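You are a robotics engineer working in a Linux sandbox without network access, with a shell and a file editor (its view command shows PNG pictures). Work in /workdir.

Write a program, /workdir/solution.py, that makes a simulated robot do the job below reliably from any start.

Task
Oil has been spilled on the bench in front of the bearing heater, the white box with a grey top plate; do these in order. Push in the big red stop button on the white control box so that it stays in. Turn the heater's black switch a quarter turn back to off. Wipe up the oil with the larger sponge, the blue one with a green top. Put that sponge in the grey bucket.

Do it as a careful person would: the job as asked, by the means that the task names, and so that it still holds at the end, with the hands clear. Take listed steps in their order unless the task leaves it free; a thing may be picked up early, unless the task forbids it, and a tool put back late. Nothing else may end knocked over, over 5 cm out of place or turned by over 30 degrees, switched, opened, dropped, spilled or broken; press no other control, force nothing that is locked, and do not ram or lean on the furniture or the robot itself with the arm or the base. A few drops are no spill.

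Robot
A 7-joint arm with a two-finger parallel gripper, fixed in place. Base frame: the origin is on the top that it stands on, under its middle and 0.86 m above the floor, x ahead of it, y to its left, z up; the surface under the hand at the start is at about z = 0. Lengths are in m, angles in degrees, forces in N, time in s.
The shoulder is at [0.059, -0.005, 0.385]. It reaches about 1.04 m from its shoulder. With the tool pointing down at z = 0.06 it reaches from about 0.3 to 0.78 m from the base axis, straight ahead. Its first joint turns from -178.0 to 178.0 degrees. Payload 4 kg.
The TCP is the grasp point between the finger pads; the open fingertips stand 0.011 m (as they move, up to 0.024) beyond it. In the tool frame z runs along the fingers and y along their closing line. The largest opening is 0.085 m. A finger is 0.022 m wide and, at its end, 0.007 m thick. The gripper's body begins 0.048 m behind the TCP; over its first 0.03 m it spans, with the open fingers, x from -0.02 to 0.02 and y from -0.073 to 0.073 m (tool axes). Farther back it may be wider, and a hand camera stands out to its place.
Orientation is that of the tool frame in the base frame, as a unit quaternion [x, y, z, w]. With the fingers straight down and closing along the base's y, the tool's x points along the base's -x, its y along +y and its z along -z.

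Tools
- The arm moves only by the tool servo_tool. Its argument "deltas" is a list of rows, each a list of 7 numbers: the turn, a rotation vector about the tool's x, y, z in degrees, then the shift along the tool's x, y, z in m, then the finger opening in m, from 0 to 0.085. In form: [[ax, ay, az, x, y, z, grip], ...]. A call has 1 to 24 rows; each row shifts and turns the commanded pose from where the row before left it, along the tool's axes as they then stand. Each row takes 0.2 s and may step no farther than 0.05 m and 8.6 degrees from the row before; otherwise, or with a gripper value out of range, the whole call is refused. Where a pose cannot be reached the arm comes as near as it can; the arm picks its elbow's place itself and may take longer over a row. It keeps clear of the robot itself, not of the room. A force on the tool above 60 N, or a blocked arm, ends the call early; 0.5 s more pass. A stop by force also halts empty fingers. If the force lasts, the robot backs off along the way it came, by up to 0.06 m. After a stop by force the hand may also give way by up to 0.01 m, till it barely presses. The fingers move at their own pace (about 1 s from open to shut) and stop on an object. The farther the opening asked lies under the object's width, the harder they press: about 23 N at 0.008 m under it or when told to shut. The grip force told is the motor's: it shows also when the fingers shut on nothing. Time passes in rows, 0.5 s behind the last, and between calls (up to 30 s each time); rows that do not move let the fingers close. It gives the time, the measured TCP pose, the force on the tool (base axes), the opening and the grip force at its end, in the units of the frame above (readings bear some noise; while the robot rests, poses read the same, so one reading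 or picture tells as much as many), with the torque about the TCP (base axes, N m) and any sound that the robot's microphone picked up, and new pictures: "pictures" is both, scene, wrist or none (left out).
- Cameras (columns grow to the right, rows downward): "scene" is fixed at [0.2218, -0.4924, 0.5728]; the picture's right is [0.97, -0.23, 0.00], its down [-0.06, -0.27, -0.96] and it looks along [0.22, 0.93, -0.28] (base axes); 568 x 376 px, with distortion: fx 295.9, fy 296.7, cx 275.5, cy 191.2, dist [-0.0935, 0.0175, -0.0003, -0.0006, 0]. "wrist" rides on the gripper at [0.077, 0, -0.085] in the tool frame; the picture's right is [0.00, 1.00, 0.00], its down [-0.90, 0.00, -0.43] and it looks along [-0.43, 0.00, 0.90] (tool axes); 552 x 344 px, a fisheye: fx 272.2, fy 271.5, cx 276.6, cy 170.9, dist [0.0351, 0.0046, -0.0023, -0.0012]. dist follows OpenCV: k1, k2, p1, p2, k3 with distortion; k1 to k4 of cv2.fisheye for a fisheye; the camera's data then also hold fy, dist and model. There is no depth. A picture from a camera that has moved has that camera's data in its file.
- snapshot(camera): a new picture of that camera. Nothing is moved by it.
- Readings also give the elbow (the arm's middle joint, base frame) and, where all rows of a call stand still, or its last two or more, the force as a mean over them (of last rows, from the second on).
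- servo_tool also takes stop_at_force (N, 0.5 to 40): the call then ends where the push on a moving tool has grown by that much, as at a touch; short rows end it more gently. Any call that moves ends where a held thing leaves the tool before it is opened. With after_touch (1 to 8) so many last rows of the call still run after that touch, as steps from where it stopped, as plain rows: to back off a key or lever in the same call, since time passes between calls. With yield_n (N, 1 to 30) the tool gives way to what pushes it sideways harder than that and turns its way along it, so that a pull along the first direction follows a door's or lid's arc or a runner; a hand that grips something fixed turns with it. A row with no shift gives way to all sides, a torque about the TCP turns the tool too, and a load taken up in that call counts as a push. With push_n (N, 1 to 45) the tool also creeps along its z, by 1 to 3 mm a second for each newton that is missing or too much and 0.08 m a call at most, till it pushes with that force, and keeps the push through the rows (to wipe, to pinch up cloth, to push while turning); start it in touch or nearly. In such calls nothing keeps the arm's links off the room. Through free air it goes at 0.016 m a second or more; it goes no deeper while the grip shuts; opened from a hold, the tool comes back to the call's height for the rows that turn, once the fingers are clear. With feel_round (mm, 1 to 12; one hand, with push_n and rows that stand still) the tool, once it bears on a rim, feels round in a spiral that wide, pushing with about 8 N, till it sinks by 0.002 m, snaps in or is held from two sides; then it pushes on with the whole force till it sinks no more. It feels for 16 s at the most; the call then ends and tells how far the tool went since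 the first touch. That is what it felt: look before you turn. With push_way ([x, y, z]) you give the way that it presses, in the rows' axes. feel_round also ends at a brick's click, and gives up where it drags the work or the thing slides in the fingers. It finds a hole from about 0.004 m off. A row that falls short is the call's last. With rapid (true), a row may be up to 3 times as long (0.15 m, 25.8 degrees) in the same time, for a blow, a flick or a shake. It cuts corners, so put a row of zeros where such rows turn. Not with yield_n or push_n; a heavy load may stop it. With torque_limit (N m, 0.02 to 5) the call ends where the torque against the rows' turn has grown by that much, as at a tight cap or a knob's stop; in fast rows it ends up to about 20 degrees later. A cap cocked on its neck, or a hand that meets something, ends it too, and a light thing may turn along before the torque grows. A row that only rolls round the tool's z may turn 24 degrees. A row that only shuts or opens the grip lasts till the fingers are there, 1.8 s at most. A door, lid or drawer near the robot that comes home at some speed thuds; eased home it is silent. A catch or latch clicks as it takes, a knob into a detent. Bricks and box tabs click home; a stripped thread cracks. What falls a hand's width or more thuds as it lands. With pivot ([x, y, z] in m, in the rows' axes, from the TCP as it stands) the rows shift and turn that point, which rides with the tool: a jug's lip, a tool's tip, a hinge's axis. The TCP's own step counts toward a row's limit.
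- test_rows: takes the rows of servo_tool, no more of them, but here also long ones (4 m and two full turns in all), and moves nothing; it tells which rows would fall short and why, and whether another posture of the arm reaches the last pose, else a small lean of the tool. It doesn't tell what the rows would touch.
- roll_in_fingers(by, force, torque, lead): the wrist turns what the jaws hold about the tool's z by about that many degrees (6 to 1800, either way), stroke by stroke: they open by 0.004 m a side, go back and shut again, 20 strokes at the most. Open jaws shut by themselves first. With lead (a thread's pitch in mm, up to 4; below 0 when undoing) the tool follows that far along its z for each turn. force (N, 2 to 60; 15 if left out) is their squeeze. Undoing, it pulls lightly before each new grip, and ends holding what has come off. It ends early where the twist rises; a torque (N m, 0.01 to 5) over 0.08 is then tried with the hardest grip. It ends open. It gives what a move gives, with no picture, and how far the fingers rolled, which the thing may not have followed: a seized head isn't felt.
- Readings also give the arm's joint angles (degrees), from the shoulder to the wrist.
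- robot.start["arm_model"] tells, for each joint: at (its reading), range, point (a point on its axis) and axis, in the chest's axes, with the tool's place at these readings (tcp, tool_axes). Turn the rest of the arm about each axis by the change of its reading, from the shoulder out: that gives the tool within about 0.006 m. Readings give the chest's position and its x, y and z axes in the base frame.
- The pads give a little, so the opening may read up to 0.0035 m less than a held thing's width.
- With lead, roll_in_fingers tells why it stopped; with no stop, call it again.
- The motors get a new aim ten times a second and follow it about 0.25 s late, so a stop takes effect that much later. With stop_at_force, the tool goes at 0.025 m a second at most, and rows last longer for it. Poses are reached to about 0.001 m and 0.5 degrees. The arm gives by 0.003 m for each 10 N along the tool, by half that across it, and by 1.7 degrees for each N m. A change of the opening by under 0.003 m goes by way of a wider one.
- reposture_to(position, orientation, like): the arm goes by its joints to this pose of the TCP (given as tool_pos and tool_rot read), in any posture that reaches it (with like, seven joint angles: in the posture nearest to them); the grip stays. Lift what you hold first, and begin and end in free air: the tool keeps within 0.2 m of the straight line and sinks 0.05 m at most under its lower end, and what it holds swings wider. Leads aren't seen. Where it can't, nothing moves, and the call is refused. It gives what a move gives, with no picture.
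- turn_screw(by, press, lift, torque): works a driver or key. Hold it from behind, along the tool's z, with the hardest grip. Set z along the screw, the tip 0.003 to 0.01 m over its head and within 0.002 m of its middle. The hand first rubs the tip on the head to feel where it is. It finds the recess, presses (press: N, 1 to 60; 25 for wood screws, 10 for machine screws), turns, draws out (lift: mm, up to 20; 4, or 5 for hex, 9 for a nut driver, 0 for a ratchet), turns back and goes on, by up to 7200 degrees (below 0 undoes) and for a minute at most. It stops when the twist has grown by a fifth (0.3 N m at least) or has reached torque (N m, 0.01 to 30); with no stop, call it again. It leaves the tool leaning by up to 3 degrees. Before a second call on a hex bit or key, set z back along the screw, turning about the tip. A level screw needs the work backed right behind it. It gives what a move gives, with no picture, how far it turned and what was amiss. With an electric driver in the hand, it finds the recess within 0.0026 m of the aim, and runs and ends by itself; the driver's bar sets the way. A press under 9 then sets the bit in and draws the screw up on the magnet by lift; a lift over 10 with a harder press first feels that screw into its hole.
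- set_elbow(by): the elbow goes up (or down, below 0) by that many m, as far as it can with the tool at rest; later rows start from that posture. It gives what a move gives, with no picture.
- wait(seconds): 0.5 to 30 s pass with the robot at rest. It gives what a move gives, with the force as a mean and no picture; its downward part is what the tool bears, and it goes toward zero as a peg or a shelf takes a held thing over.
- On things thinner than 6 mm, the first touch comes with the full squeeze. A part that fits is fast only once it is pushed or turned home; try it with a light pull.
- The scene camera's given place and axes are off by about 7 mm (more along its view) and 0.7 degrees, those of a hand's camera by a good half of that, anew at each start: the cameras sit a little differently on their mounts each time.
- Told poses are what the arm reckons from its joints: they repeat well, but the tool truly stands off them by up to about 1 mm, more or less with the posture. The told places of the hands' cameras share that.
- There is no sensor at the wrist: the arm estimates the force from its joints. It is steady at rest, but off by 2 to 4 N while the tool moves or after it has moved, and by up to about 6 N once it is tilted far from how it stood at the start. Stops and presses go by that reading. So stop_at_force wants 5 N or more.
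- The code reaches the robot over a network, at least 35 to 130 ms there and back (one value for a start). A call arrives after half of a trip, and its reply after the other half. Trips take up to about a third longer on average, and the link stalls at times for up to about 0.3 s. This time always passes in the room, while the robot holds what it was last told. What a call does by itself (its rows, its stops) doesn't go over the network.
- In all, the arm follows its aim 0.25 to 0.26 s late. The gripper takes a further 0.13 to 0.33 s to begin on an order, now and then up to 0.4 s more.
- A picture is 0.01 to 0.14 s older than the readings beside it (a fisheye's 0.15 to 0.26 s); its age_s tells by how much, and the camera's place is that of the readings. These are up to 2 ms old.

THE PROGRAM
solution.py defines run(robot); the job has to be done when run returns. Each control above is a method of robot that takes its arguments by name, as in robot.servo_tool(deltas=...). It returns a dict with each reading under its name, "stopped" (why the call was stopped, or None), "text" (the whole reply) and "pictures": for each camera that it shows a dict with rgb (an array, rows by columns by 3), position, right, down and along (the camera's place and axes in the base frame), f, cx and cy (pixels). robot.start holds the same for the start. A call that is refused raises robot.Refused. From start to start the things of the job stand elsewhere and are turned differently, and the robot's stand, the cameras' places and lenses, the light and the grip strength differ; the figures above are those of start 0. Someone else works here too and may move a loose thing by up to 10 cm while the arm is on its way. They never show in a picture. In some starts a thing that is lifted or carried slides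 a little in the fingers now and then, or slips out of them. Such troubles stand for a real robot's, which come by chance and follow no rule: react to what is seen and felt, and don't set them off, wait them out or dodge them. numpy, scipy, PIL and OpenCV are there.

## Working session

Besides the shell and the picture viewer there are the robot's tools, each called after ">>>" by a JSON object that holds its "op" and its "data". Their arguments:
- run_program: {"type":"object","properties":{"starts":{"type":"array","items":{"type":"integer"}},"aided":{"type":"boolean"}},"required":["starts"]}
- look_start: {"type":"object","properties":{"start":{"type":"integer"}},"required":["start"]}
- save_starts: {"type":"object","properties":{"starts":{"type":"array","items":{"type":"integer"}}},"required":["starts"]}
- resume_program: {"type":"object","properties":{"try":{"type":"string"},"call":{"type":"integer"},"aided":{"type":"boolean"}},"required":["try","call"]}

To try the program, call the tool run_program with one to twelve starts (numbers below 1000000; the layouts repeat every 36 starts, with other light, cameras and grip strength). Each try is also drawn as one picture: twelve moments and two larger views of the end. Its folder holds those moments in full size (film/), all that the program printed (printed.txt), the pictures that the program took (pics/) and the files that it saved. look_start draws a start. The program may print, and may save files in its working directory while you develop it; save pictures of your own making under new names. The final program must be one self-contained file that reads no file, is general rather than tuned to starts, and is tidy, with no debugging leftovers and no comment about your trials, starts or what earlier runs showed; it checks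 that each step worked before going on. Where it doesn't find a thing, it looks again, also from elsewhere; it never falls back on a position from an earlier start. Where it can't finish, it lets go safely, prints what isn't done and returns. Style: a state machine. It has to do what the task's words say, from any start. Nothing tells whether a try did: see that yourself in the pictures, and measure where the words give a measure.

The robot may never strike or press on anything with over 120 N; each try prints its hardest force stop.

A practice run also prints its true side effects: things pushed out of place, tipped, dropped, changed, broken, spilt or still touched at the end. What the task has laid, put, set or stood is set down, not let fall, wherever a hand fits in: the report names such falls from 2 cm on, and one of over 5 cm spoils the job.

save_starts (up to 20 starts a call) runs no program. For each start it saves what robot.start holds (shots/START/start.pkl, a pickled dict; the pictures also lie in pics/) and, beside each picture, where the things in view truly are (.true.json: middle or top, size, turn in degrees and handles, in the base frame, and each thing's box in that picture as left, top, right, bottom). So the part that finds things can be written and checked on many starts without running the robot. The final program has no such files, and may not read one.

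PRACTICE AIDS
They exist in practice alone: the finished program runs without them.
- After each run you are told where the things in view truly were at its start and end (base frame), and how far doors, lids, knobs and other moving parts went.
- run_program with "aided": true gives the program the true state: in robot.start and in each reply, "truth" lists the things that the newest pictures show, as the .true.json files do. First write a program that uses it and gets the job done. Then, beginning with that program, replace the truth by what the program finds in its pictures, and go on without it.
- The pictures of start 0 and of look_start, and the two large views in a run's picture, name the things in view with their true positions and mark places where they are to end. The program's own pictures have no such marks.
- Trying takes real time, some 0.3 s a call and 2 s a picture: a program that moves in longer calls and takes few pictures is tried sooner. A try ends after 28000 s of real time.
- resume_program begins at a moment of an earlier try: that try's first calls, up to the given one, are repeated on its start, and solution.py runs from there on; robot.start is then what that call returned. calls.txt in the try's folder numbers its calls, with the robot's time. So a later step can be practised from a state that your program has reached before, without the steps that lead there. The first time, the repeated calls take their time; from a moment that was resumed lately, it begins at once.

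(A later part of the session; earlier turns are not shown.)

```bash
cd /workdir && ls && wc -l src/* && cat src/a_head.py src/b_arm.py
```

```text
cam.py
kin.py
lib0.py
mont.py
pics
runs
shots
solution.py
src
start0
t1.py
t2.py
t3.py
t4.py
t5.py
t6.py
t7.py
t8.py
tab.py
v
  104 src/a_head.py
  182 src/b_arm.py
  113 src/c_plan.py
  349 src/d_job.py
   39 src/dev.py
   22 src/stub.py
  809 total
"""Clear an oil spill at a bearing heater.

A state machine pushes the stop button, turns the heater's switch off, wipes up the oil
with the large sponge and sets that sponge down in the bucket. Things are found in the
hand camera's pictures, and each step is checked before the next one begins.

A pose is (x, y, z, side, lean, roll), in metres and degrees:
    side  the compass direction in which the hand camera stands out from the hand,
    lean  how far the fingers point toward that side instead of straight down,
    roll  a turn about the level line toward that side.
"""
import itertools

import cv2
import numpy as np
from scipy import ndimage, optimize
from scipy.spatial.transform import Rotation

UP = np.array([0.0, 0.0, 1.0])

# The gripper
OPEN = 0.085
PAD_HALF_WIDTH = 0.011
PAD_THICKNESS = 0.007

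# Sizes of the things
BUTTON_HEIGHT, BUTTON_RADIUS, BUTTON_HALF_DEPTH, BUTTON_TRAVEL = 0.075, 0.02, 0.008, 0.006
KNOB_HEIGHT, KNOB_RADIUS, DISC_DEPTH, KNOB_DEPTH, BAR_HALF_THICKNESS = 0.045, 0.0163, 0.007, 0.023, 0.005
SPONGE_FLAT, SPONGE_ON_EDGE = (0.09, 0.06, 0.032), (0.09, 0.032, 0.06)
BUCKET_HEIGHT, BUCKET_TOP_RADIUS, BUCKET_FOOT_RADIUS, BUCKET_HANDLE_RADIUS = 0.265, 0.133, 0.1, 0.148

# Room taken by fixed things: (inward from, to), (along from, to), top.
AROUND_KNOB = (((0.0, 0.2), (-0.04, 0.16), 0.082),          # the heater
               ((0.015, 0.2), (-0.025, 0.145), 0.1),        # its plate and the bearing
               ((-0.02, 0.2), (0.19, 0.36), 0.06),          # the gauge's base
               ((0.01, 0.2), (0.22, 0.34), 0.33),           # the gauge
               ((0.17, 0.4), (-1.0, 1.0), 0.6))             # the wall and its pegs
AROUND_BUTTON = (((0.04, 0.13), (-0.16, 0.045), 0.132),     # the control box
                 ((0.028, 0.04), (-0.15, -0.05), 0.105))    # its other controls


class Trouble(Exception):
    """A step did not work out."""


def unit(vector):
    return np.asarray(vector, float) / np.linalg.norm(vector)


def wrapped(angle):
    return (angle + 180.0) % 360.0 - 180.0


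def compass(vector):
    vector = np.asarray(vector)
    return np.degrees(np.arctan2(vector[..., 1], vector[..., 0]))


def direction(angle):
    return np.array([np.cos(np.radians(angle)), np.sin(np.radians(angle)), 0.0])


def at_height(point, z):
    return np.array([point[0], point[1], z])


def level_axes(angle):
    """Rows: the level direction at this angle, the one to its left, and up."""
    return np.array([direction(angle), direction(angle + 90.0), UP])


def tool_axes(poses):
    """The tool's axes (as columns) for one pose or an array of them."""
    side, lean, roll = np.moveaxis(np.asarray(poses, float)[..., 3:], -1, 0)
    angles = np.stack([side, roll + 180.0, lean], -1)
    return Rotation.from_euler('ZXY', angles, degrees=True).as_matrix()


def pose_at(point, side, lean=0.0, roll=0.0, tool_point=(0.0, 0.0, 0.0)):
    """The pose that puts tool_point at point, with side wound within the wrist's range."""
    bearing = compass(point)
    pose = np.array([*point, bearing + wrapped(side - bearing), lean, roll])
    pose[:3] -= tool_axes(pose) @ np.asarray(tool_point, float)
    return pose


def shifted(pose, shift):
    return np.r_[pose[:3] + shift, pose[3:]]


def between(poses, step, turn):
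    """Poses along the straight legs through these poses, the first one left out."""
    out = []
    for start, end in zip(poses[:-1], poses[1:]):
        count = max(np.linalg.norm(end[:3] - start[:3]) / step, np.abs(end[3:] - start[3:]).sum() / turn)
        out.extend(np.linspace(start, end, int(np.ceil(max(count - 1e-6, 1))) + 1)[1:])
    return np.array(out)


def fingertip(opening):
    """How far the fingertips stand beyond the TCP."""
    return 0.024 - 0.013 * (opening / OPEN) ** 2.6


class Arm:
    """Moves the tool through poses and keeps the newest readings."""

    def __init__(self, robot):
        self.robot = robot
        self.reading = robot.start
        self.opening = OPEN
        self.heard = ''
        self.aim = self.measured(compass(self.position) + self.reading['joint angles'][-1])

    @property
    def position(self):
        return np.array(self.reading['tool_pos'], float)

    @property
    def force(self):
        return np.array(self.reading.get('mean force', self.reading['wrist_force']), float)

    def measured(self, near_side):
        side, roll, lean = (Rotation.from_quat(self.reading['tool_rot'])).as_euler('ZXY', degrees=True)
        if abs(lean) > 90.0:
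            side, roll, lean = side + 180.0, 180.0 - roll, lean + 180.0
        return np.r_[self.position, near_side + wrapped(side - near_side), wrapped(lean), wrapped(roll - 180.0)]

    def send(self, poses, **options):
        """One call through these poses. True if it ran to its end."""
        chain = np.vstack([self.aim, poses])
        axes = tool_axes(chain)
        rows = [[*Rotation.from_matrix(before.T @ after).as_rotvec(degrees=True), *(before.T @ shift), self.opening]
                for before, after, shift in zip(axes, axes[1:], np.diff(chain[:, :3], axis=0))]
        self.reading = self.robot.servo_tool(deltas=np.array(rows).tolist(), pictures='none', **options)
        self.heard += str(self.reading.get('heard', ''))
        fell_short = any(key.startswith('out of reach') for key in self.reading)
        if not self.reading['stopped'] and not fell_short:
            self.aim = chain[-1]
            return True
        self.aim = self.measured(chain[len(chain) // 2, 3])
        return False

    def move(self, *poses, step=0.03, turn=7.0, **options):
        """Straight legs through the poses. True if the last one was reached."""
        way = between([self.aim, *poses], step, turn)
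        return all(self.send(way[first:first + 24], **options) for first in range(0, len(way), 24))

    def take_posture(self, pose):
        """Goes to the pose with the elbow straight above the shoulder's line to it."""
        bearing = float(compass(pose))
        self.reading = self.robot.reposture_to(position=pose[:3].tolist(),
                                               orientation=Rotation.from_matrix(tool_axes(pose)).as_quat().tolist(),
                                               like=[bearing, 20.0, 0.0, 70.0, 0.0, 90.0, float(pose[3]) - bearing])
        self.aim = self.measured(pose[3]) if self.reading['stopped'] else pose

    def rest(self, rows=2):
        self.send([self.aim] * rows)

    def settle(self, pose):
        """In free air: comes to rest at the pose, making up for what the arm is off by."""
        for _ in range(2):
            if np.linalg.norm(self.position - pose[:3]) < 0.0025:
                return
            self.aim = self.measured(self.aim[3])
            self.move(pose, step=0.01)

    def grip(self, opening):
        if opening != self.opening:
            self.opening = opening
            self.rest(1)

    def picture(self):
        self.rest(1)
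        return self.robot.snapshot(camera='wrist')['pictures']['wrist']


class Room:
    """What stands around, and how much room and reach a pose of the arm leaves."""

    def __init__(self, start):
        model = start['arm_model']
        joints = np.array(model['point']) @ np.array(start['chest axes']) + start['chest position']
        self.shoulder = joints[1]
        self.upper_arm = np.linalg.norm(joints[3] - joints[1])
        self.forearm = np.linalg.norm(joints[5] - joints[3])
        self.hand_length = np.linalg.norm(np.array(model['tcp']) - model['point'][5])
        self.wrist_bend = model['range'][5][1]
        self.inward = None
        self.button = None
        self.knob = None
        self.bucket = None

    @staticmethod
    def hand_balls(opening):
        """The hand as balls (x, y, z, radius) in the tool's axes."""
        tip, half = fingertip(opening), opening / 2
        balls = [(0.0, 0.0, z, 0.04) for z in np.arange(-0.105, -0.27, -0.03)]
        balls += [(0.0, 0.0, -0.31, 0.05), (0.055, 0.0, -0.115, 0.012), (0.055, 0.0, -0.155, 0.018)]
        for s in (-1, 1):
            balls += [(x, s * (half + 0.003), tip - 0.005, 0.005) for x in (-0.006, 0.006)]
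            balls += [(0.0, s * (half + 0.006), tip - 0.025, 0.011), (0.0, s * (half + 0.012), tip - 0.047, 0.015)]
            balls += [(0.0, s * (0.043 + 0.118 * opening), z, 0.02) for z in (-0.058, -0.078)]
            balls += [(0.082, s * 0.012, -0.097, 0.018), (-0.042, s * 0.008, -0.104, 0.02),
                      (0.055, s * 0.03, -0.155, 0.018)]
        return np.array(balls)

    def balls(self, poses, opening):
        """Middles and radii of the hand's and forearm's balls, and the reach to spare, for each pose."""
        poses = np.atleast_2d(poses)
        axes, hand = tool_axes(poses), self.hand_balls(opening)
        wrist = poses[:, :3] - self.hand_length * axes[:, :, 2]
        span = np.linalg.norm(wrist - self.shoulder, axis=1, keepdims=True)
        out = (wrist - self.shoulder) / span
        above = UP - out * out[:, 2:]
        above /= np.linalg.norm(above, axis=1, keepdims=True)
        along = (self.upper_arm ** 2 - self.forearm ** 2 + span ** 2) / (2 * span)
        elbow = self.shoulder + along * out + np.sqrt(np.maximum(self.upper_arm ** 2 - along ** 2, 0)) * above
        bend = np.degrees(np.arccos(np.clip(((wrist - elbow) * axes[:, :, 2]).sum(1) / self.forearm, -1, 1)))
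        twist = np.abs(poses[:, 3] - compass(wrist - self.shoulder))
        spare = np.min([self.upper_arm + self.forearm - 0.004 - span[:, 0],
                        0.003 * (self.wrist_bend - 3 - bend), 0.003 * (172 - twist)], axis=0)
        forearm = wrist[:, None] + np.linspace(0.15, 1, 6)[:, None] * (elbow - wrist)[:, None]
        middles = np.concatenate([poses[:, None, :3] + np.einsum('pij,bj->pbi', axes, hand[:, :3]), forearm], 1)
        return middles, np.r_[hand[:, 3], [0.05] * 6], spare

    @staticmethod
    def from_box(points, origin, angle, box):
        """Distance of points from a box that stands on the bench."""
        low, high = np.array([box[0][0], box[1][0], -1.0]), np.array([box[0][1], box[1][1], box[2]])
        local = (points - at_height(origin, 0.0)) @ level_axes(angle).T
        outside = np.maximum(low - local, local - high)
        return np.linalg.norm(np.maximum(outside, 0), axis=-1) + np.minimum(outside.max(-1), 0)

    def from_bucket(self, points, hollow=False):
        out, z = np.linalg.norm(points[..., :2] - self.bucket[:2], axis=-1), points[..., 2]
        beside = out - np.interp(z, [0, BUCKET_HEIGHT], [BUCKET_FOOT_RADIUS, BUCKET_TOP_RADIUS])
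        over = z - BUCKET_HEIGHT
        if hollow:
            return np.where(over > 0, np.hypot(np.minimum(beside + 0.004, 0), over), -beside - 0.004)
        wall = np.hypot(np.maximum(beside, 0), np.maximum(over, 0)) + np.minimum(np.maximum(beside, over), 0)
        handle = np.hypot(out - BUCKET_HANDLE_RADIUS, over + 0.025) - 0.01
        return np.minimum(wall - 0.003, handle)

    def from_things(self, points, controls=True):
        """Distance of points from the fixed things and the bucket. Without controls, from the bucket alone."""
        gaps = [self.from_bucket(points)]
        if controls:
            cap = ((-BUTTON_HALF_DEPTH, 0.04), (-BUTTON_RADIUS, BUTTON_RADIUS), BUTTON_HEIGHT + BUTTON_RADIUS)
            knob = ((-KNOB_DEPTH, 0.0), (-KNOB_RADIUS, KNOB_RADIUS), KNOB_HEIGHT + KNOB_RADIUS)
            gaps += [self.from_box(points, self.knob, self.inward, box) for box in (*AROUND_KNOB, knob)]
            gaps += [self.from_box(points, self.button, self.inward, box) for box in (*AROUND_BUTTON, cap)]
        return np.min(gaps, axis=0)

    def margins(self, poses, opening, controls=True, load=None):
        """For each pose the least of its room and its reach to spare. load: balls of what is held."""
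        middles, radii, spare = self.balls(poses, opening)
        room = (self.from_things(middles, controls) - radii).min(1)
        if load is not None:
            poses = np.atleast_2d(poses)
            held = poses[:, None, :3] + np.einsum('pij,bj->pbi', tool_axes(poses), load[:, :3])
            room = np.minimum(room, (self.from_things(held, controls) - load[:, 3]).min(1))
        return np.minimum(room, spare)

    def route(self, start, end, opening, load=None):
        """The lowest way from pose to pose that keeps clear of everything, or else the clearest."""
        def raised(pose, z, aside):
            pose = shifted(pose, max(z - pose[2], 0.0) * UP + aside * unit(at_height(pose[:3] - self.bucket, 0.0)))
            while self.balls(pose, opening)[2][0] < 0.012 and np.linalg.norm(pose[:2]) > 0.55:
                pose = shifted(pose, -0.01 * unit(at_height(pose, 0.0)))
            return pose

        enough = min(0.03, self.margins([start, end], opening, load=load).min() - 0.003)
        near = np.linalg.norm(end[:2] - start[:2]) < 0.06
        heights = ([0.0] if near else []) + [0.14, 0.2, 0.27, 0.35, 0.41]
        best, best_margin = None, -np.inf
        for z, aside in itertools.product(heights, (0.0, 0.05)):
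            way = [raised(start, z, aside), raised(end, z, aside), end] if z else [end]
            margin = self.margins(between([start, *way], 0.015, 8.0), opening, load=load).min()
            if margin >= enough:
                return way
            if margin > best_margin:
                best, best_margin = way, margin
        return best
```

```bash
cd /workdir && cat src/c_plan.py src/stub.py src/dev.py
```

```text
class SpongeLost(Exception):
    """The sponge is no longer between the fingers."""


class Sponge:
    """The sponge as it lies: its middle, the direction of its length, and length, width and height."""

    def __init__(self, middle, angle, size):
        self.middle, self.angle, self.size = at_height(middle, size[2] / 2), angle, size

    def distance(self, points):
        length, width, height = self.size
        return Room.from_box(points, self.middle, self.angle,
                             ((-length / 2, length / 2), (-width / 2, width / 2), height))

    def is_near(self, other):
        return (self.size == other.size and np.linalg.norm(self.middle - other.middle) < 0.015
                and abs(wrapped(2 * (self.angle - other.angle))) < 30.0)


class Grasp:
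    """A way to take the sponge across its width. It is final if the sponge needn't be gripped anew."""

    def __init__(self, side, lean, roll, slide, opening):
        self.side, self.lean, self.roll, self.slide, self.opening = side, lean, roll, slide, opening
        self.final = True

    def pose(self, sponge):
        side = self.side + wrapped(2 * (sponge.angle - self.side)) / 2
        point = sponge.middle + self.slide * direction(side)
        return pose_at(point, side, self.lean, self.roll, (0.0, 0.0, 0.014))


class Hold:
    """The sponge in the hand: where it sits there and how it looked when it was gripped."""

    def __init__(self, pose, opening, sponge, view=None):
        axes = tool_axes(pose)
        self.tilt, self.opening, self.size = pose[4:], opening, sponge.size
        self.middle = (sponge.middle - pose[:3]) @ axes
        length, width, height = sponge.size
        corners = np.array(list(itertools.product((0.016 - length / 2, length / 2 - 0.016),
                                                  (0.016 - width / 2, width / 2 - 0.016), (0.0,))))
        self.balls = np.c_[self.middle + corners @ level_axes(pose[3]) @ axes, [0.02] * 4]
        self.shape = None if view is None else held_shape(view)
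        self.shows = view is not None and self.shape.mean() > 0.1

    def pose(self, point, side):
        """The pose in which the sponge lies flat on the bench at this point."""
        return pose_at(at_height(point, self.size[2] / 2), side, *self.tilt, self.middle)

    def sponge_at(self, pose):
        return Sponge(pose[:3] + tool_axes(pose) @ self.middle, pose[3], self.size)

    def gone(self, reading):
        return reading['grasp_force'] < 1.0 and reading['grip_width'] < self.opening + 0.001

    def is_firm(self, view):
        shape = held_shape(view)
        return (shape & self.shape).sum() > 0.6 * (shape | self.shape).sum()


def plan_wipe(room, hold, oil):
    """Lanes along the sponge's length over all the oil, in the direction that leaves most room."""
    plans = []
    for side in range(0, 360, 10):
        axes = level_axes(side)
        along, across, _ = (oil @ axes.T).T
        inset = min(0.012, np.ptp(across) / 2)
        count = int(np.ceil((np.ptp(across) - 2 * inset) / (0.42 * hold.size[1]))) + 1
        way = []
        for index, lane in enumerate(np.linspace(across.min() + inset, across.max() - inset, count)):
            under = along[np.abs(across - lane) <= np.abs(across - lane).min() + 0.02]
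            middle, half = (under.min() + under.max()) / 2, max(np.ptp(under) / 2, 0.025)
            ends = [np.array([middle + sign * half, lane, 0.0]) @ axes for sign in (-1, 1)]
            way += [hold.pose(end, side) for end in (ends[::-1] if index % 2 else ends)]
        margin = room.margins(way, hold.opening, load=hold.balls).min()
        plans.append((way, margin if np.ptp(np.array(way)[:, 3]) < 1.0 else -np.inf))
    return max(plans, key=lambda plan: plan[1])


def plan_grasp(room, sponge, oil):
    """The grasp with enough room at the sponge and, if there is oil to wipe, at the oil too."""
    opening, squeezed = sponge.size[1] + 0.018, sponge.size[1] * 0.63
    options = []
    for lean in (15.0, 8.0, 22.0, 0.0, -12.0):
        model = Hold(Grasp(sponge.angle, lean, 0.0, 0.0, opening).pose(sponge), squeezed, sponge)
        at_oil = 1.0 if oil is None else plan_wipe(room, model, oil)[1]
        for flip, roll, slide in itertools.product((0.0, 180.0), (0.0, -9.0, 9.0), (0.0, -0.012, 0.012)):
            grasp = Grasp(sponge.angle + flip, lean, roll, slide, opening)
            at_sponge = room.margins([shifted(grasp.pose(sponge), z * UP) for z in (0, 0.02, 0.05, 0.09)], opening).min()
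            awkward = 0.0005 * abs(roll) + 0.25 * abs(slide) + 0.0001 * abs(lean - 12.0)
            options.append((grasp, at_sponge, at_oil, awkward))
    best_at_oil = max(option[2] for option in options)
    finals = [option for option in options
              if option[1] > 0.006 and option[2] >= min(0.012, best_at_oil - 0.003) and option[0].roll == 0.0]
    if finals:
        return max(finals, key=lambda option: min(option[1], 0.02) + min(option[2], 0.02) - option[3])[0]
    grasp = max(options, key=lambda option: min(option[1], 0.015) - option[3])[0]
    grasp.final = oil is None
    return grasp


def plan_drop(room, hold):
    """The pose that sets the sponge on the bucket's floor with the most room between hand and wall."""
    poses = np.array([shifted(hold.pose(room.bucket, side), offset * direction(side))
                      for side in range(0, 360, 10) for offset in np.arange(-0.02, 0.021, 0.005)])
    middles, radii, spare = room.balls(poses, 0.078)
    inside = (room.from_bucket(middles, hollow=True) - radii).min(1)
    above = room.margins(poses + np.r_[0, 0, BUCKET_HEIGHT + 0.055, 0, 0, 0], hold.opening)
    return poses[np.argmax(inside + np.minimum(np.minimum(spare, above) - 0.02, 0.0))]


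class HandCamera:
    def calibrate(self,*a): pass
class View:
    def __init__(s,p,c,o): pass
def pointer_direction(turn, axes):
    return np.cos(np.radians(turn)) * axes[2] - np.sin(np.radians(turn)) * axes[1]
def find_controls(v):
    b=np.array(TR['cell stop button']['centre'])-0.004*direction(-45)
    return -45.0,b,np.array(TR['heater switch']['pivot'])
def find_bucket(v,near=None): return at_height(TR['bucket']['centre'],0)
def find_sponge(v,near=None):
    t=TR['cleaning sponge']; c=np.array(t['corners']); e=max((c[1]-c[0])[:2],(c[2]-c[1])[:2],key=np.linalg.norm)
    return Sponge(t['centre'],compass(e),SPONGE_FLAT)
def find_oil(v,room,sp,near=None):
    if near is not None: return None
    a=np.linspace(0,6.28,60)[:,None]
    return at_height(room.knob,0)+np.vstack([np.c_[-0.131+0.047*r*np.cos(a),0.075+0.034*r*np.sin(a),0*a] for r in(1,.6,.2)])@level_axes(room.inward)
def fit_button(v,p,i): return find_controls(0)[1]
def fit_knob(v,p,i): return np.array(TR['heater switch']['pivot']),TR['heater switch']['now']
def read_pointer(v,p,i): return TR['heater switch']['now']
def held_shape(v): return np.ones((3,3),bool)
def find_free_spot(v,room,oil): return at_height(room.knob,0)+[-0.14,-0.14,0]@level_axes(room.inward)


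TR={}
import pickle,time
LOG=[]
class Spy:
    def __init__(s,r):
        s.r=r; s.start=r.start; s.Refused=r.Refused; s.last=r.start; s.note(r.start); s.f=open('log.txt','w'); s.job=None; s.k=0
    def note(s,o):
        for t in o.get('truth',[]):
            if t['name']=='bucket' and 'bucket' in TR and np.abs(np.array(t['centre'])-TR['bucket']['centre']).max()>0.003: print('  ** bucket moved',t['centre'])
            TR[t['name']]=t
    def __getattr__(s,name):
        f=getattr(s.r,name)
        def g(**k):
            o=f(**k); s.note(o)
            if name=='snapshot':
                p=dict(o['pictures']['wrist']); p['png']=cv2.imencode('.png',p.pop('rgb'))[1].tobytes()
                LOG.append(dict(pic=p,state=s.state,truth=dict(TR),aim=s.job.arm.aim.copy(),opening=s.job.arm.opening,held=s.job.hold is not None,pos=s.last['tool_pos'],rot=s.last['tool_rot']))
                s.f.write('   snap %d sponge %s\n'%(len(LOG)-1,TR.get('cleaning sponge',{}).get('centre')))
            else:
                s.k+=1; s.last=o
                s.f.write('%d %s t=%s n=%s %s pos=%s F=%s M=%s w=%s gf=%s j=%s %s %s %s\n'%(s.k,s.state,o['time_s'],len(k.get('deltas',[])),{a:b for a,b in k.items() if a not in('deltas','pictures','position','orientation','like')} or '',o['tool_pos'],o.get('mean force',o['wrist_force']),o['moment'],o['grip_width'],o['grasp_force'],[round(x) for x in o['joint angles']],o['stopped'] or '',o.get('heard',''),[v for a,v in o.items() if a.startswith('out of')] or ''))
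                if o['stopped'] and 'as much as was asked' not in o['stopped']: print('  ** stop',o['stopped'][:150])
                if 'thud' in str(o.get('heard','')): print('  ** heard',o['heard'])
            s.f.flush()
            return o
        return g
def run(robot):
    spy=Spy(robot); job=Job(spy); spy.job=job; spy.state=''; seq=[]
    for name in Job.VISITS:
        def wrap(name=name,f=getattr(job,name)):
            spy.state=name; seq.append(name); return f()
        setattr(job,name,wrap)
    try: job.run()
    finally:
        st={k:v for k,v in robot.start.items() if k!='pictures'}
        pickle.dump((st,LOG),open('views.pkl','wb'))
        print(' '.join(seq))
```

```bash
cd /workdir && cat src/d_job.py; cat cam.py t8.py t5.py mont.py
```

```text
class Job:
    """The state machine. Each state does one step, checks it and names the next state."""

    VISITS = {'survey': 1, 'press_button': 4, 'find_switch': 5, 'turn_switch': 9, 'pick_sponge': 12,
              'park_sponge': 6, 'wipe': 8, 'check_bench': 10, 'put_in_bucket': 8, 'check_bucket': 4}

    def __init__(self, robot):
        self.robot = robot
        self.arm = Arm(robot)
        self.room = Room(robot.start)
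        self.camera = HandCamera()
        self.visits = dict.fromkeys(self.VISITS, 0)
        self.to_do = ['push in the stop button', 'turn the heater off', 'wipe up the oil', 'put the sponge in the bucket']
        self.overviews = []
        self.pointer = None
        self.sponge = None
        self.oil = None
        self.hold = None

    def run(self):
        state = 'survey'
        while state != 'finished':
            self.visits[state] += 1
            if self.visits[state] > self.VISITS[state]:
                return self.give_up(f'too many attempts at {state}')
            try:
                state = getattr(self, state)()
            except SpongeLost:
                print('The sponge has left the fingers.')
                self.hold = None
                self.arm.grip(OPEN)
                state = 'pick_sponge'
            except (Trouble, self.robot.Refused) as trouble:
                print(f'{state}: {trouble}')
                self.back_off()
        print('The job is done.')

    def back_off(self):
        self.arm.move(shifted(self.arm.aim, 0.03 * UP), step=0.01, stop_at_force=10)

    def give_up(self, reason):
        try:
            if self.hold:
                self.set_down(self.parking_pose())
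            self.arm.grip(OPEN)
            self.back_off()
        except (Trouble, SpongeLost, self.robot.Refused) as trouble:
            print(f'While letting go: {trouble!r}')
        print(f'Stopped, {reason}. Not done: {"; ".join(self.to_do)}.')

    # Moving and looking

    def look(self):
        return View(self.arm.picture(), self.camera, self.arm.opening)

    def move(self, *poses, **options):
        """Like Arm.move, but tells when the sponge is lost on the way."""
        arrived = self.arm.move(*poses, **options)
        if self.hold and self.hold.gone(self.arm.reading):
            raise SpongeLost
        return arrived

    def travel(self, pose):
        load = self.hold.balls if self.hold else None
        if not self.move(*self.room.route(self.arm.aim, pose, self.arm.opening, load)):
            raise Trouble(self.arm.reading['stopped'] or 'a pose was out of reach')
        self.arm.settle(pose)

    def look_down_on(self, point, distance):
        """A view of a point from the pose with the most room, the point being clear of the fingers."""
        tilt = (0.3 if self.hold else 0.1) * distance
        spot = np.array([0.077, 0.0, -0.085]) + distance * unit([-0.43 * distance + tilt * 1.4, 0.0, 0.9 * distance])
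        poses = np.array([pose_at(point, side, lean, tool_point=spot)
                          for side in range(0, 360, 15) for lean in (-25, -12, 0, 15)])
        margins = self.room.margins(poses, self.arm.opening, load=self.hold.balls if self.hold else None)
        effort = np.abs(poses[:, 3:] - self.arm.aim[3:]).sum(1)
        self.travel(poses[np.argmax(np.minimum(margins, 0.03) - 5e-5 * effort)])
        return self.look()

    def lookouts(self):
        """Poses high over the bench, from straight ahead outward to both sides."""
        for bearing, out, z in ((35, 0.47, 0.48), (5, 0.55, 0.38), (20, 0.5, 0.44), (-20, 0.5, 0.44),
                                (60, 0.45, 0.48), (-45, 0.45, 0.48)):
            yield pose_at(at_height(out * direction(bearing), z), bearing + 130.0)

    # States

    def survey(self):
        """Finds the button, the switch and the bucket, and as far as they show the sponge and the oil."""
        room, pictures = self.room, []
        for pose in self.lookouts():
            if pictures:
                self.arm.move(pose)
            else:
                self.arm.take_posture(pose)
            pictures.append(self.arm.picture())
            if len(pictures) < 2:
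                continue
            self.camera.calibrate(pictures, self.robot.start)
            views = [View(picture, self.camera, OPEN) for picture in pictures]
            controls, room.bucket = find_controls(views), find_bucket(views)
            if controls and room.bucket is not None:
                room.inward, room.button, room.knob = controls
                self.overviews = views
                self.sponge = find_sponge(views)
                self.oil = find_oil(views, room, self.sponge)
                return 'press_button'
        raise Trouble('the stop button, the switch or the bucket was not found')

    def press_button(self):
        arm, room = self.arm, self.room
        inward, side = direction(room.inward), room.inward + 180.0
        watch = pose_at(room.button - 0.055 * inward + 0.075 * UP, side, -30.0)
        arm.grip(OPEN)
        self.travel(watch)
        before = fit_button(self.look(), room.button, room.inward)
        if before is None:
            raise Trouble('the stop button does not show')
        if self.visits['press_button'] == 1:
            room.button = before
        corner = (-PAD_HALF_WIDTH, 0.0, fingertip(0.0))
        touch = pose_at(before - BUTTON_HALF_DEPTH * inward, side, -35.0, tool_point=corner)
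        ready = shifted(touch, -0.015 * inward)
        arm.grip(0.0)
        arm.move(shifted(ready, 0.02 * (UP - inward)), ready, step=0.015)
        arm.heard = ''
        arm.move(shifted(touch, 0.025 * inward), step=0.004, stop_at_force=min(10 + 8 * self.visits['press_button'], 40))
        arm.move(ready, watch, step=0.015)
        arm.grip(OPEN)
        arm.settle(watch)
        after = fit_button(self.look(), room.button, room.inward)
        sunk = 0.0 if after is None else (after - room.button) @ inward
        print(f'The stop button stands {1000 * sunk:.1f} mm deeper; heard: {arm.heard or "nothing"}.')
        if sunk < (0.4 if 'click' in arm.heard else 0.7) * BUTTON_TRAVEL:
            return 'press_button'
        self.to_do.pop(0)
        return 'find_switch'

    def knob_pose(self, turn, lean, out=0.0):
        """The fingers around the knob's bar, the hand turned clockwise about the knob's axis by turn."""
        corner = (-PAD_HALF_WIDTH, 0.0, fingertip(0.01))
        axes = level_axes(self.room.inward)
        point = self.room.knob - (DISC_DEPTH + 0.003 + out) * axes[0] - 0.003 * pointer_direction(turn, axes)
        return pose_at(point, self.room.inward + 180.0, lean, -turn, corner)

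    def stroke_shape(self):
        """The widest turn, and the lean for it, with which the arm stays clear of the bucket."""
        shapes = list(itertools.product((36.0, 26.0, 18.0), (-30.0, -24.0, -18.0)))
        margins = [self.room.margins([self.knob_pose(turn, lean, out) for turn in np.linspace(0, widest, 5)
                                      for out in (0.0, 0.025)], 0.05, controls=False).min()
                   for widest, lean in shapes]
        return shapes[int(np.argmax(np.minimum(margins, 0.02)))]

    def find_switch(self):
        """Measures the knob from close by, and has the sponge moved if it lies in the way."""
        room = self.room
        inward = direction(room.inward)
        self.arm.grip(OPEN)
        _, lean = self.stroke_shape()
        views = []
        for out, z, tilt in ((0.06, 0.13, -8.0), (0.04, 0.06, lean)):
            self.travel(pose_at(room.knob - out * inward + z * UP, room.inward + 180.0, tilt))
            views.append(self.look())
        found = fit_knob(views, room.knob, room.inward)
        if found is None:
            raise Trouble('the switch does not show')
        room.knob, self.pointer = found
        self.sponge = find_sponge(views) or self.sponge
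        widest, lean = self.stroke_shape()
        if self.sponge and self.visits['park_sponge'] < 2:
            poses = [self.knob_pose(turn, lean, out) for turn in (0.0, widest) for out in (0.0, 0.025)]
            middles, radii, _ = room.balls(poses, 0.05)
            if (self.sponge.distance(middles) - radii).min() < 0.002:
                return 'pick_sponge'
        return 'turn_switch'

    def turn_switch(self):
        """One stroke: grips the knob, turns it anticlockwise, lets go and reads its pointer."""
        arm, room = self.arm, self.room
        widest, lean = self.stroke_shape()
        start = float(np.clip(self.pointer, 0.0, widest))
        arm.grip(0.05)
        arm.move(self.knob_pose(start, lean, 0.025), step=0.015)
        arm.settle(self.knob_pose(start, lean, 0.025))
        if not arm.move(self.knob_pose(start, lean), step=0.006, stop_at_force=9):
            arm.move(self.knob_pose(start, lean, 0.025), step=0.015)
            return 'find_switch'
        arm.grip(0.0)
        gripped = arm.reading['grip_width'] > BAR_HALF_THICKNESS
        if gripped:
            turns = np.linspace(start, -1.5, int(start / 3) + 2)[1:]
            arm.move(*[self.knob_pose(turn, lean) for turn in turns], torque_limit=1.5)
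        arm.grip(0.05)
        arm.move(shifted(arm.aim, -0.025 * direction(room.inward)), step=0.01)
        arm.move(shifted(self.knob_pose(0.0, lean, 0.03), 0.025 * UP), step=0.015)
        self.pointer = read_pointer(self.look(), room.knob, room.inward)
        print(f'The switch points to {self.pointer} degrees.')
        if not gripped or self.pointer is None:
            return 'find_switch'
        if abs(self.pointer) > 5.0:
            return 'turn_switch'
        self.to_do.pop(0)
        return 'pick_sponge'

    # The sponge

    def search_sponge(self):
        """Looks where the sponge was last seen, then all over the bench."""
        if self.sponge:
            found = find_sponge([self.look_down_on(self.sponge.middle, 0.3)])
            if found:
                return found
        for pose in self.lookouts():
            self.travel(pose)
            found = find_sponge([self.look()])
            if found:
                return found
        raise Trouble('the sponge was not found')

    def pick_sponge(self):
        arm, room = self.arm, self.room
        arm.grip(OPEN)
        self.sponge = self.search_sponge()
        wiping = self.to_do[0] == 'wipe up the oil'
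        if wiping:
            self.survey_spill()
        grasp = plan_grasp(room, self.sponge, self.oil if wiping else None)
        arm.grip(grasp.opening)
        for height in (0.09, 0.04, 0.0):
            if height == 0.09:
                self.travel(shifted(grasp.pose(self.sponge), height * UP))
            elif not arm.move(shifted(grasp.pose(self.sponge), height * UP), step=0.01, stop_at_force=7):
                raise Trouble('the fingers met something beside the sponge')
            seen = find_sponge([self.look()], self.sponge) if height else self.sponge
            if seen is None or not seen.is_near(self.sponge):
                print('The sponge is no longer where it was.')
                self.sponge = seen or self.sponge
                return 'pick_sponge'
            self.sponge = seen
            if height:
                arm.move(shifted(grasp.pose(seen), height * UP), step=0.01)
        arm.grip(self.sponge.size[1] * 0.63)
        hold = Hold(arm.aim, arm.opening, self.sponge, self.look())
        if hold.gone(arm.reading) or not hold.shows:
            arm.grip(grasp.opening)
            raise Trouble('the fingers closed on nothing')
        self.hold = hold
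        self.move(shifted(arm.aim, 0.03 * UP), step=0.01)
        if self.to_do[0] == 'turn the heater off' or not grasp.final:
            return 'park_sponge'
        return 'wipe' if wiping else 'put_in_bucket'

    def survey_spill(self):
        """Looks afresh at the bucket and, if it has not shown yet, at the oil."""
        room = self.room
        if self.oil is None:
            for along in (0.06, -0.06, 0.18):
                spot = at_height(room.knob, 0.0) + [-0.12, along, 0.0] @ level_axes(room.inward)
                self.oil = find_oil([self.look_down_on(spot, 0.33)], room, self.sponge)
                if self.oil is not None:
                    return
            raise Trouble('the oil was not found')

    def parking_pose(self):
        spot = find_free_spot(self.overviews, self.room, self.oil)
        poses = np.array([self.hold.pose(spot, side) for side in range(0, 360, 15)])
        margins = self.room.margins(poses, OPEN, load=self.hold.balls)
        return poses[np.argmax(np.minimum(margins, 0.03) - 5e-5 * np.abs(poses[:, 3] - self.arm.aim[3]))]

    def set_down(self, pose):
        self.travel(shifted(pose, 0.05 * UP))
        self.move(shifted(pose, 0.002 * UP), step=0.005, stop_at_force=6)
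        self.sponge = self.hold.sponge_at(self.arm.aim)
        self.hold = None
        self.arm.grip(OPEN)
        self.arm.move(shifted(self.arm.aim, 0.06 * UP), step=0.015)

    def park_sponge(self):
        """Sets the sponge down on a free spot, out of the way and easy to grip."""
        self.set_down(self.parking_pose())
        return 'find_switch' if self.to_do[0] == 'turn the heater off' else 'pick_sponge'

    def wipe(self):
        arm = self.arm
        way, _ = plan_wipe(self.room, self.hold, self.oil)
        self.travel(shifted(way[0], 0.04 * UP))
        if not self.hold.is_firm(self.look()):
            print('The sponge has slid in the fingers.')
            return 'park_sponge'
        arm.rest(3)
        free, lower = arm.force[2], 0.0
        self.move(way[0], step=0.006)
        for _ in range(4):
            arm.rest(3)
            push = arm.force[2] - free
            if 4.0 < push < 11.0:
                break
            lower = min(lower + (0.002 if push <= 4.0 else -0.003), 0.006)
            self.move(shifted(way[0], -lower * UP))
        way = [shifted(pose, -lower * UP) for pose in way]
        self.move(*way[1:], *way[-2::-1], step=0.012)
        self.move(shifted(arm.aim, 0.04 * UP), step=0.01)
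        return 'check_bench'

    def check_bench(self):
        left = find_oil([self.look_down_on(self.oil.mean(0), 0.3)], self.room, None, self.oil)
        if left is not None:
            print('Some oil is left.')
            self.oil = left
            return 'wipe'
        self.to_do.pop(0)
        return 'put_in_bucket'

    def put_in_bucket(self):
        arm, room = self.arm, self.room
        if not self.hold.is_firm(self.look()):
            print('The sponge has slid in the fingers.')
            return 'park_sponge'
        bottom = plan_drop(room, self.hold)
        over = shifted(bottom, (BUCKET_HEIGHT + 0.055) * UP)
        self.travel(over)
        bucket = find_bucket([self.look()], room.bucket)
        if bucket is None:
            raise Trouble('the bucket does not show')
        moved = np.linalg.norm(bucket - room.bucket)
        room.bucket = bucket
        if moved > 0.015:
            return 'put_in_bucket'
        bottom = plan_drop(room, self.hold)
        self.move(shifted(bottom, (BUCKET_HEIGHT + 0.055) * UP))
        self.move(shifted(bottom, 0.06 * UP), step=0.02)
        self.move(shifted(bottom, -0.002 * UP), step=0.005, stop_at_force=5)
        self.hold = None
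        arm.grip(0.078)
        arm.move(shifted(arm.aim, 0.04 * UP), step=0.01)
        arm.move(over, step=0.02)
        return 'check_bucket'

    def check_bucket(self):
        self.arm.grip(OPEN)
        self.sponge = find_sponge([self.look()])
        if self.sponge is None or np.linalg.norm((self.sponge.middle - self.room.bucket)[:2]) > BUCKET_FOOT_RADIUS:
            return 'pick_sponge'
        self.to_do.pop(0)
        return 'finished'


def run(robot):
    Job(robot).run()
import numpy as np, cv2, json
class View:
    def __init__(s,pic,shift=None):
        s.rgb=np.asarray(pic['rgb']); s.o=np.array(pic['position'],float)
        s.A=np.array([pic['right'],pic['down'],pic['along']],float)
        s.f=np.array([pic['f'],pic['fy']]); s.c=np.array([pic['cx'],pic['cy']]); s.k=np.array(pic['dist'],float); s.fish=pic['model']=='fisheye'
    def project(s,P):
        X=(np.asarray(P,float)-s.o)@s.A.T
        if s.fish:
            r=np.hypot(X[...,0],X[...,1])+1e-12; th=np.arctan2(r,X[...,2]); t2=th*th
            d=th*(1+t2*(s.k[0]+t2*(s.k[1]+t2*(s.k[2]+t2*s.k[3]))))
            return X[...,:2]*(d/r)[...,None]*s.f+s.c
        x=X[...,:2]/X[...,2:]; r2=(x*x).sum(-1,keepdims=True)
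        return x*(1+s.k[0]*r2+s.k[1]*r2*r2)*s.f+s.c
    def rays(s,uv):
        x=(np.asarray(uv,float)-s.c)/s.f; d=np.linalg.norm(x,axis=-1)+1e-12; th=d.copy()
        for i in range(8):
            t2=th*th; th=d/(1+t2*(s.k[0]+t2*(s.k[1]+t2*(s.k[2]+t2*s.k[3]))))
        return np.concatenate([x*(np.sin(th)/d)[...,None],np.cos(th)[...,None]],-1)@s.A
    def onplane(s,uv,z):
        r=s.rays(uv); return s.o+r*((z-s.o[2])/r[...,2])[...,None]
def loadpic(f):
    d=json.load(open(f[:-4]+'.json')); d['rgb']=cv2.imread(f)[...,::-1].copy(); return d
def load(f): return View(loadpic(f))
def ortho(v,c,half,res,z=0.0):
    g=np.arange(-half,half,res)
    P=np.stack(np.broadcast_arrays(c[0]-g[:,None],c[1]-g[None,:],z),-1)
    uv=v.project(P).astype(np.float32)
    return cv2.remap(v.rgb,uv[...,0],uv[...,1],cv2.INTER_LINEAR),P
exec(open('solution.py').read())
import json
for i in range(36):
    st=pickle.load(open(f'shots/{i}/start.pkl','rb')); TR.clear()
    for c in('scene','wrist'):
        for x in json.load(open(f'shots/{i}/pics/000_{c}.true.json'))['things']: TR[x['name']]=x
    class R: start=st
    j=Job(R); room=j.room; room.inward,room.button,room.knob=find_controls(0); room.bucket=find_bucket(0); sp=find_sponge(0); oil=find_oil(0,room,0)
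    t0=time.time(); g=plan_grasp(room,sp,oil); dt=time.time()-t0
    h=Hold(g.pose(sp),0.038,sp); way,m=plan_wipe(room,h,oil); d=plan_drop(room,h)
    mid,rad,spare=room.balls(d,0.078); w,l=j.stroke_shape()
    km=room.margins([j.knob_pose(t,l,o) for t in np.linspace(0,w,5) for o in(0,.025)],0.05,False).min()
    mm,rr,_=room.balls([j.knob_pose(t,l,o) for t in(0,w) for o in(0,.025)],0.05)
    print(i,'grasp side %4.0f lean %3.0f roll %2.0f slide %6.3f final %d m %.3f'%(g.pose(sp)[3],g.lean,g.roll,g.slide,g.final,room.margins(g.pose(sp),g.opening)[0]),'wipe side %4.0f m %.3f n %d'%(way[0][3],m,len(way)),'drop side %4.0f %.3f'%(d[3],(room.from_bucket(mid,True)-rad).min()),'knob',w,l,'%.3f sp %.3f'%(km,(sp.distance(mm)-rr).min()),'%.1fs'%dt)
from cam import *; from lib0 import *; from mont import mont
import pickle,json
n=unit([1,-1,0]); t=unit([1,1,0])
def truth(i):
    T={}
    for c in('scene','wrist'):
        for x in json.load(open(f'shots/{i}/pics/000_{c}.true.json'))['things']: T[x['name']]=x
    return T
def box(n0,n1,t0,t1,z1,z0=0):
    c=[[n0,t0],[n1,t0],[n1,t1],[n0,t1]]
    E=[]
    for k in range(4):
        a,b=c[k],c[(k+1)%4]
        E+=[(a+[z1],b+[z1]),(a+[z0],a+[z1]),(a+[z0],b+[z0])]
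    return E
B=box(0,0.165,-0.035,0.135,0.085)+box(0.125,0.2,-0.30,-0.11,0.125)+box(-0.02,0.16,0.16,0.3,0.05)+box(0.0,0.16,0.19,0.27,0.33,0.12)+box(0.12,0.22,-0.4,0.05,0.5,0.45)
def draw(v,piv,S=1.5):
    im=cv2.resize(v.rgb[...,::-1],None,fx=S,fy=S,interpolation=cv2.INTER_CUBIC)
    for a,b in B:
        P=np.linspace(a,b,12)@np.array([n,t,UP])+piv*[1,1,0]
        if ((P-v.o)@v.A[2]).min()<0.05: continue
        cv2.polylines(im,[((v.project(P)+.5)*S).astype(np.int32)],False,(0,0,255),1)
    return im
if __name__=='__main__':
    ims=[]
    for i in (22,29,13): ims.append(draw(load(f'shots/{i}/pics/000_scene.png'),np.array(truth(i)['heater switch']['pivot'])))
    ims.append(draw(load('runs/005_start1/pics/003_wrist.png'),np.array([0.7157,0.1217,0])))
    mont(ims,'v/a.png',2)
    for i in range(36):
        T=truth(i); p=np.array(T['heater switch']['pivot']); s=np.array(T['cleaning sponge']['centre'])-p; b=np.array(T['bucket']['centre'])-p
        c=np.array(T['cleaning sponge']['corners']); e=max((c[1]-c[0])[:2],(c[2]-c[1])[:2],key=np.linalg.norm)
        print(i,'kt %.2f sp %.3f %.3f ang %4.0f  bk %.3f %.3f'%(p@t,s@n,s@t,np.degrees(np.arctan2(e@t[:2],e@n[:2]))%180,b@n,b@t),end=' | ' if i%2==0 else '\n')
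import sys,cv2,numpy as np
def mont(files,out,cols=3,scale=1.0,labels=None):
    ims=[]
    for k,f in enumerate(files):
        im=cv2.imread(f) if isinstance(f,str) else f.copy()
        if scale!=1: im=cv2.resize(im,None,fx=scale,fy=scale,interpolation=cv2.INTER_CUBIC if scale>1 else cv2.INTER_AREA)
        t=labels[k] if labels else (f[-32:] if isinstance(f,str) else str(k))
        cv2.putText(im,str(t),(4,14),0,0.45,(0,0,255),1)
        ims.append(im)
    h=max(i.shape[0] for i in ims);w=max(i.shape[1] for i in ims)
    rows=(len(ims)+cols-1)//cols
    M=np.zeros((rows*h,cols*w,3),np.uint8)
    for k,i in enumerate(ims): M[k//cols*h:k//cols*h+i.shape[0],k%cols*w:k%cols*w+i.shape[1]]=i
    cv2.imwrite(out,M)
if __name__=='__main__':
    mont(sys.argv[4:],sys.argv[1],int(sys.argv[2]),float(sys.argv[3]))
```

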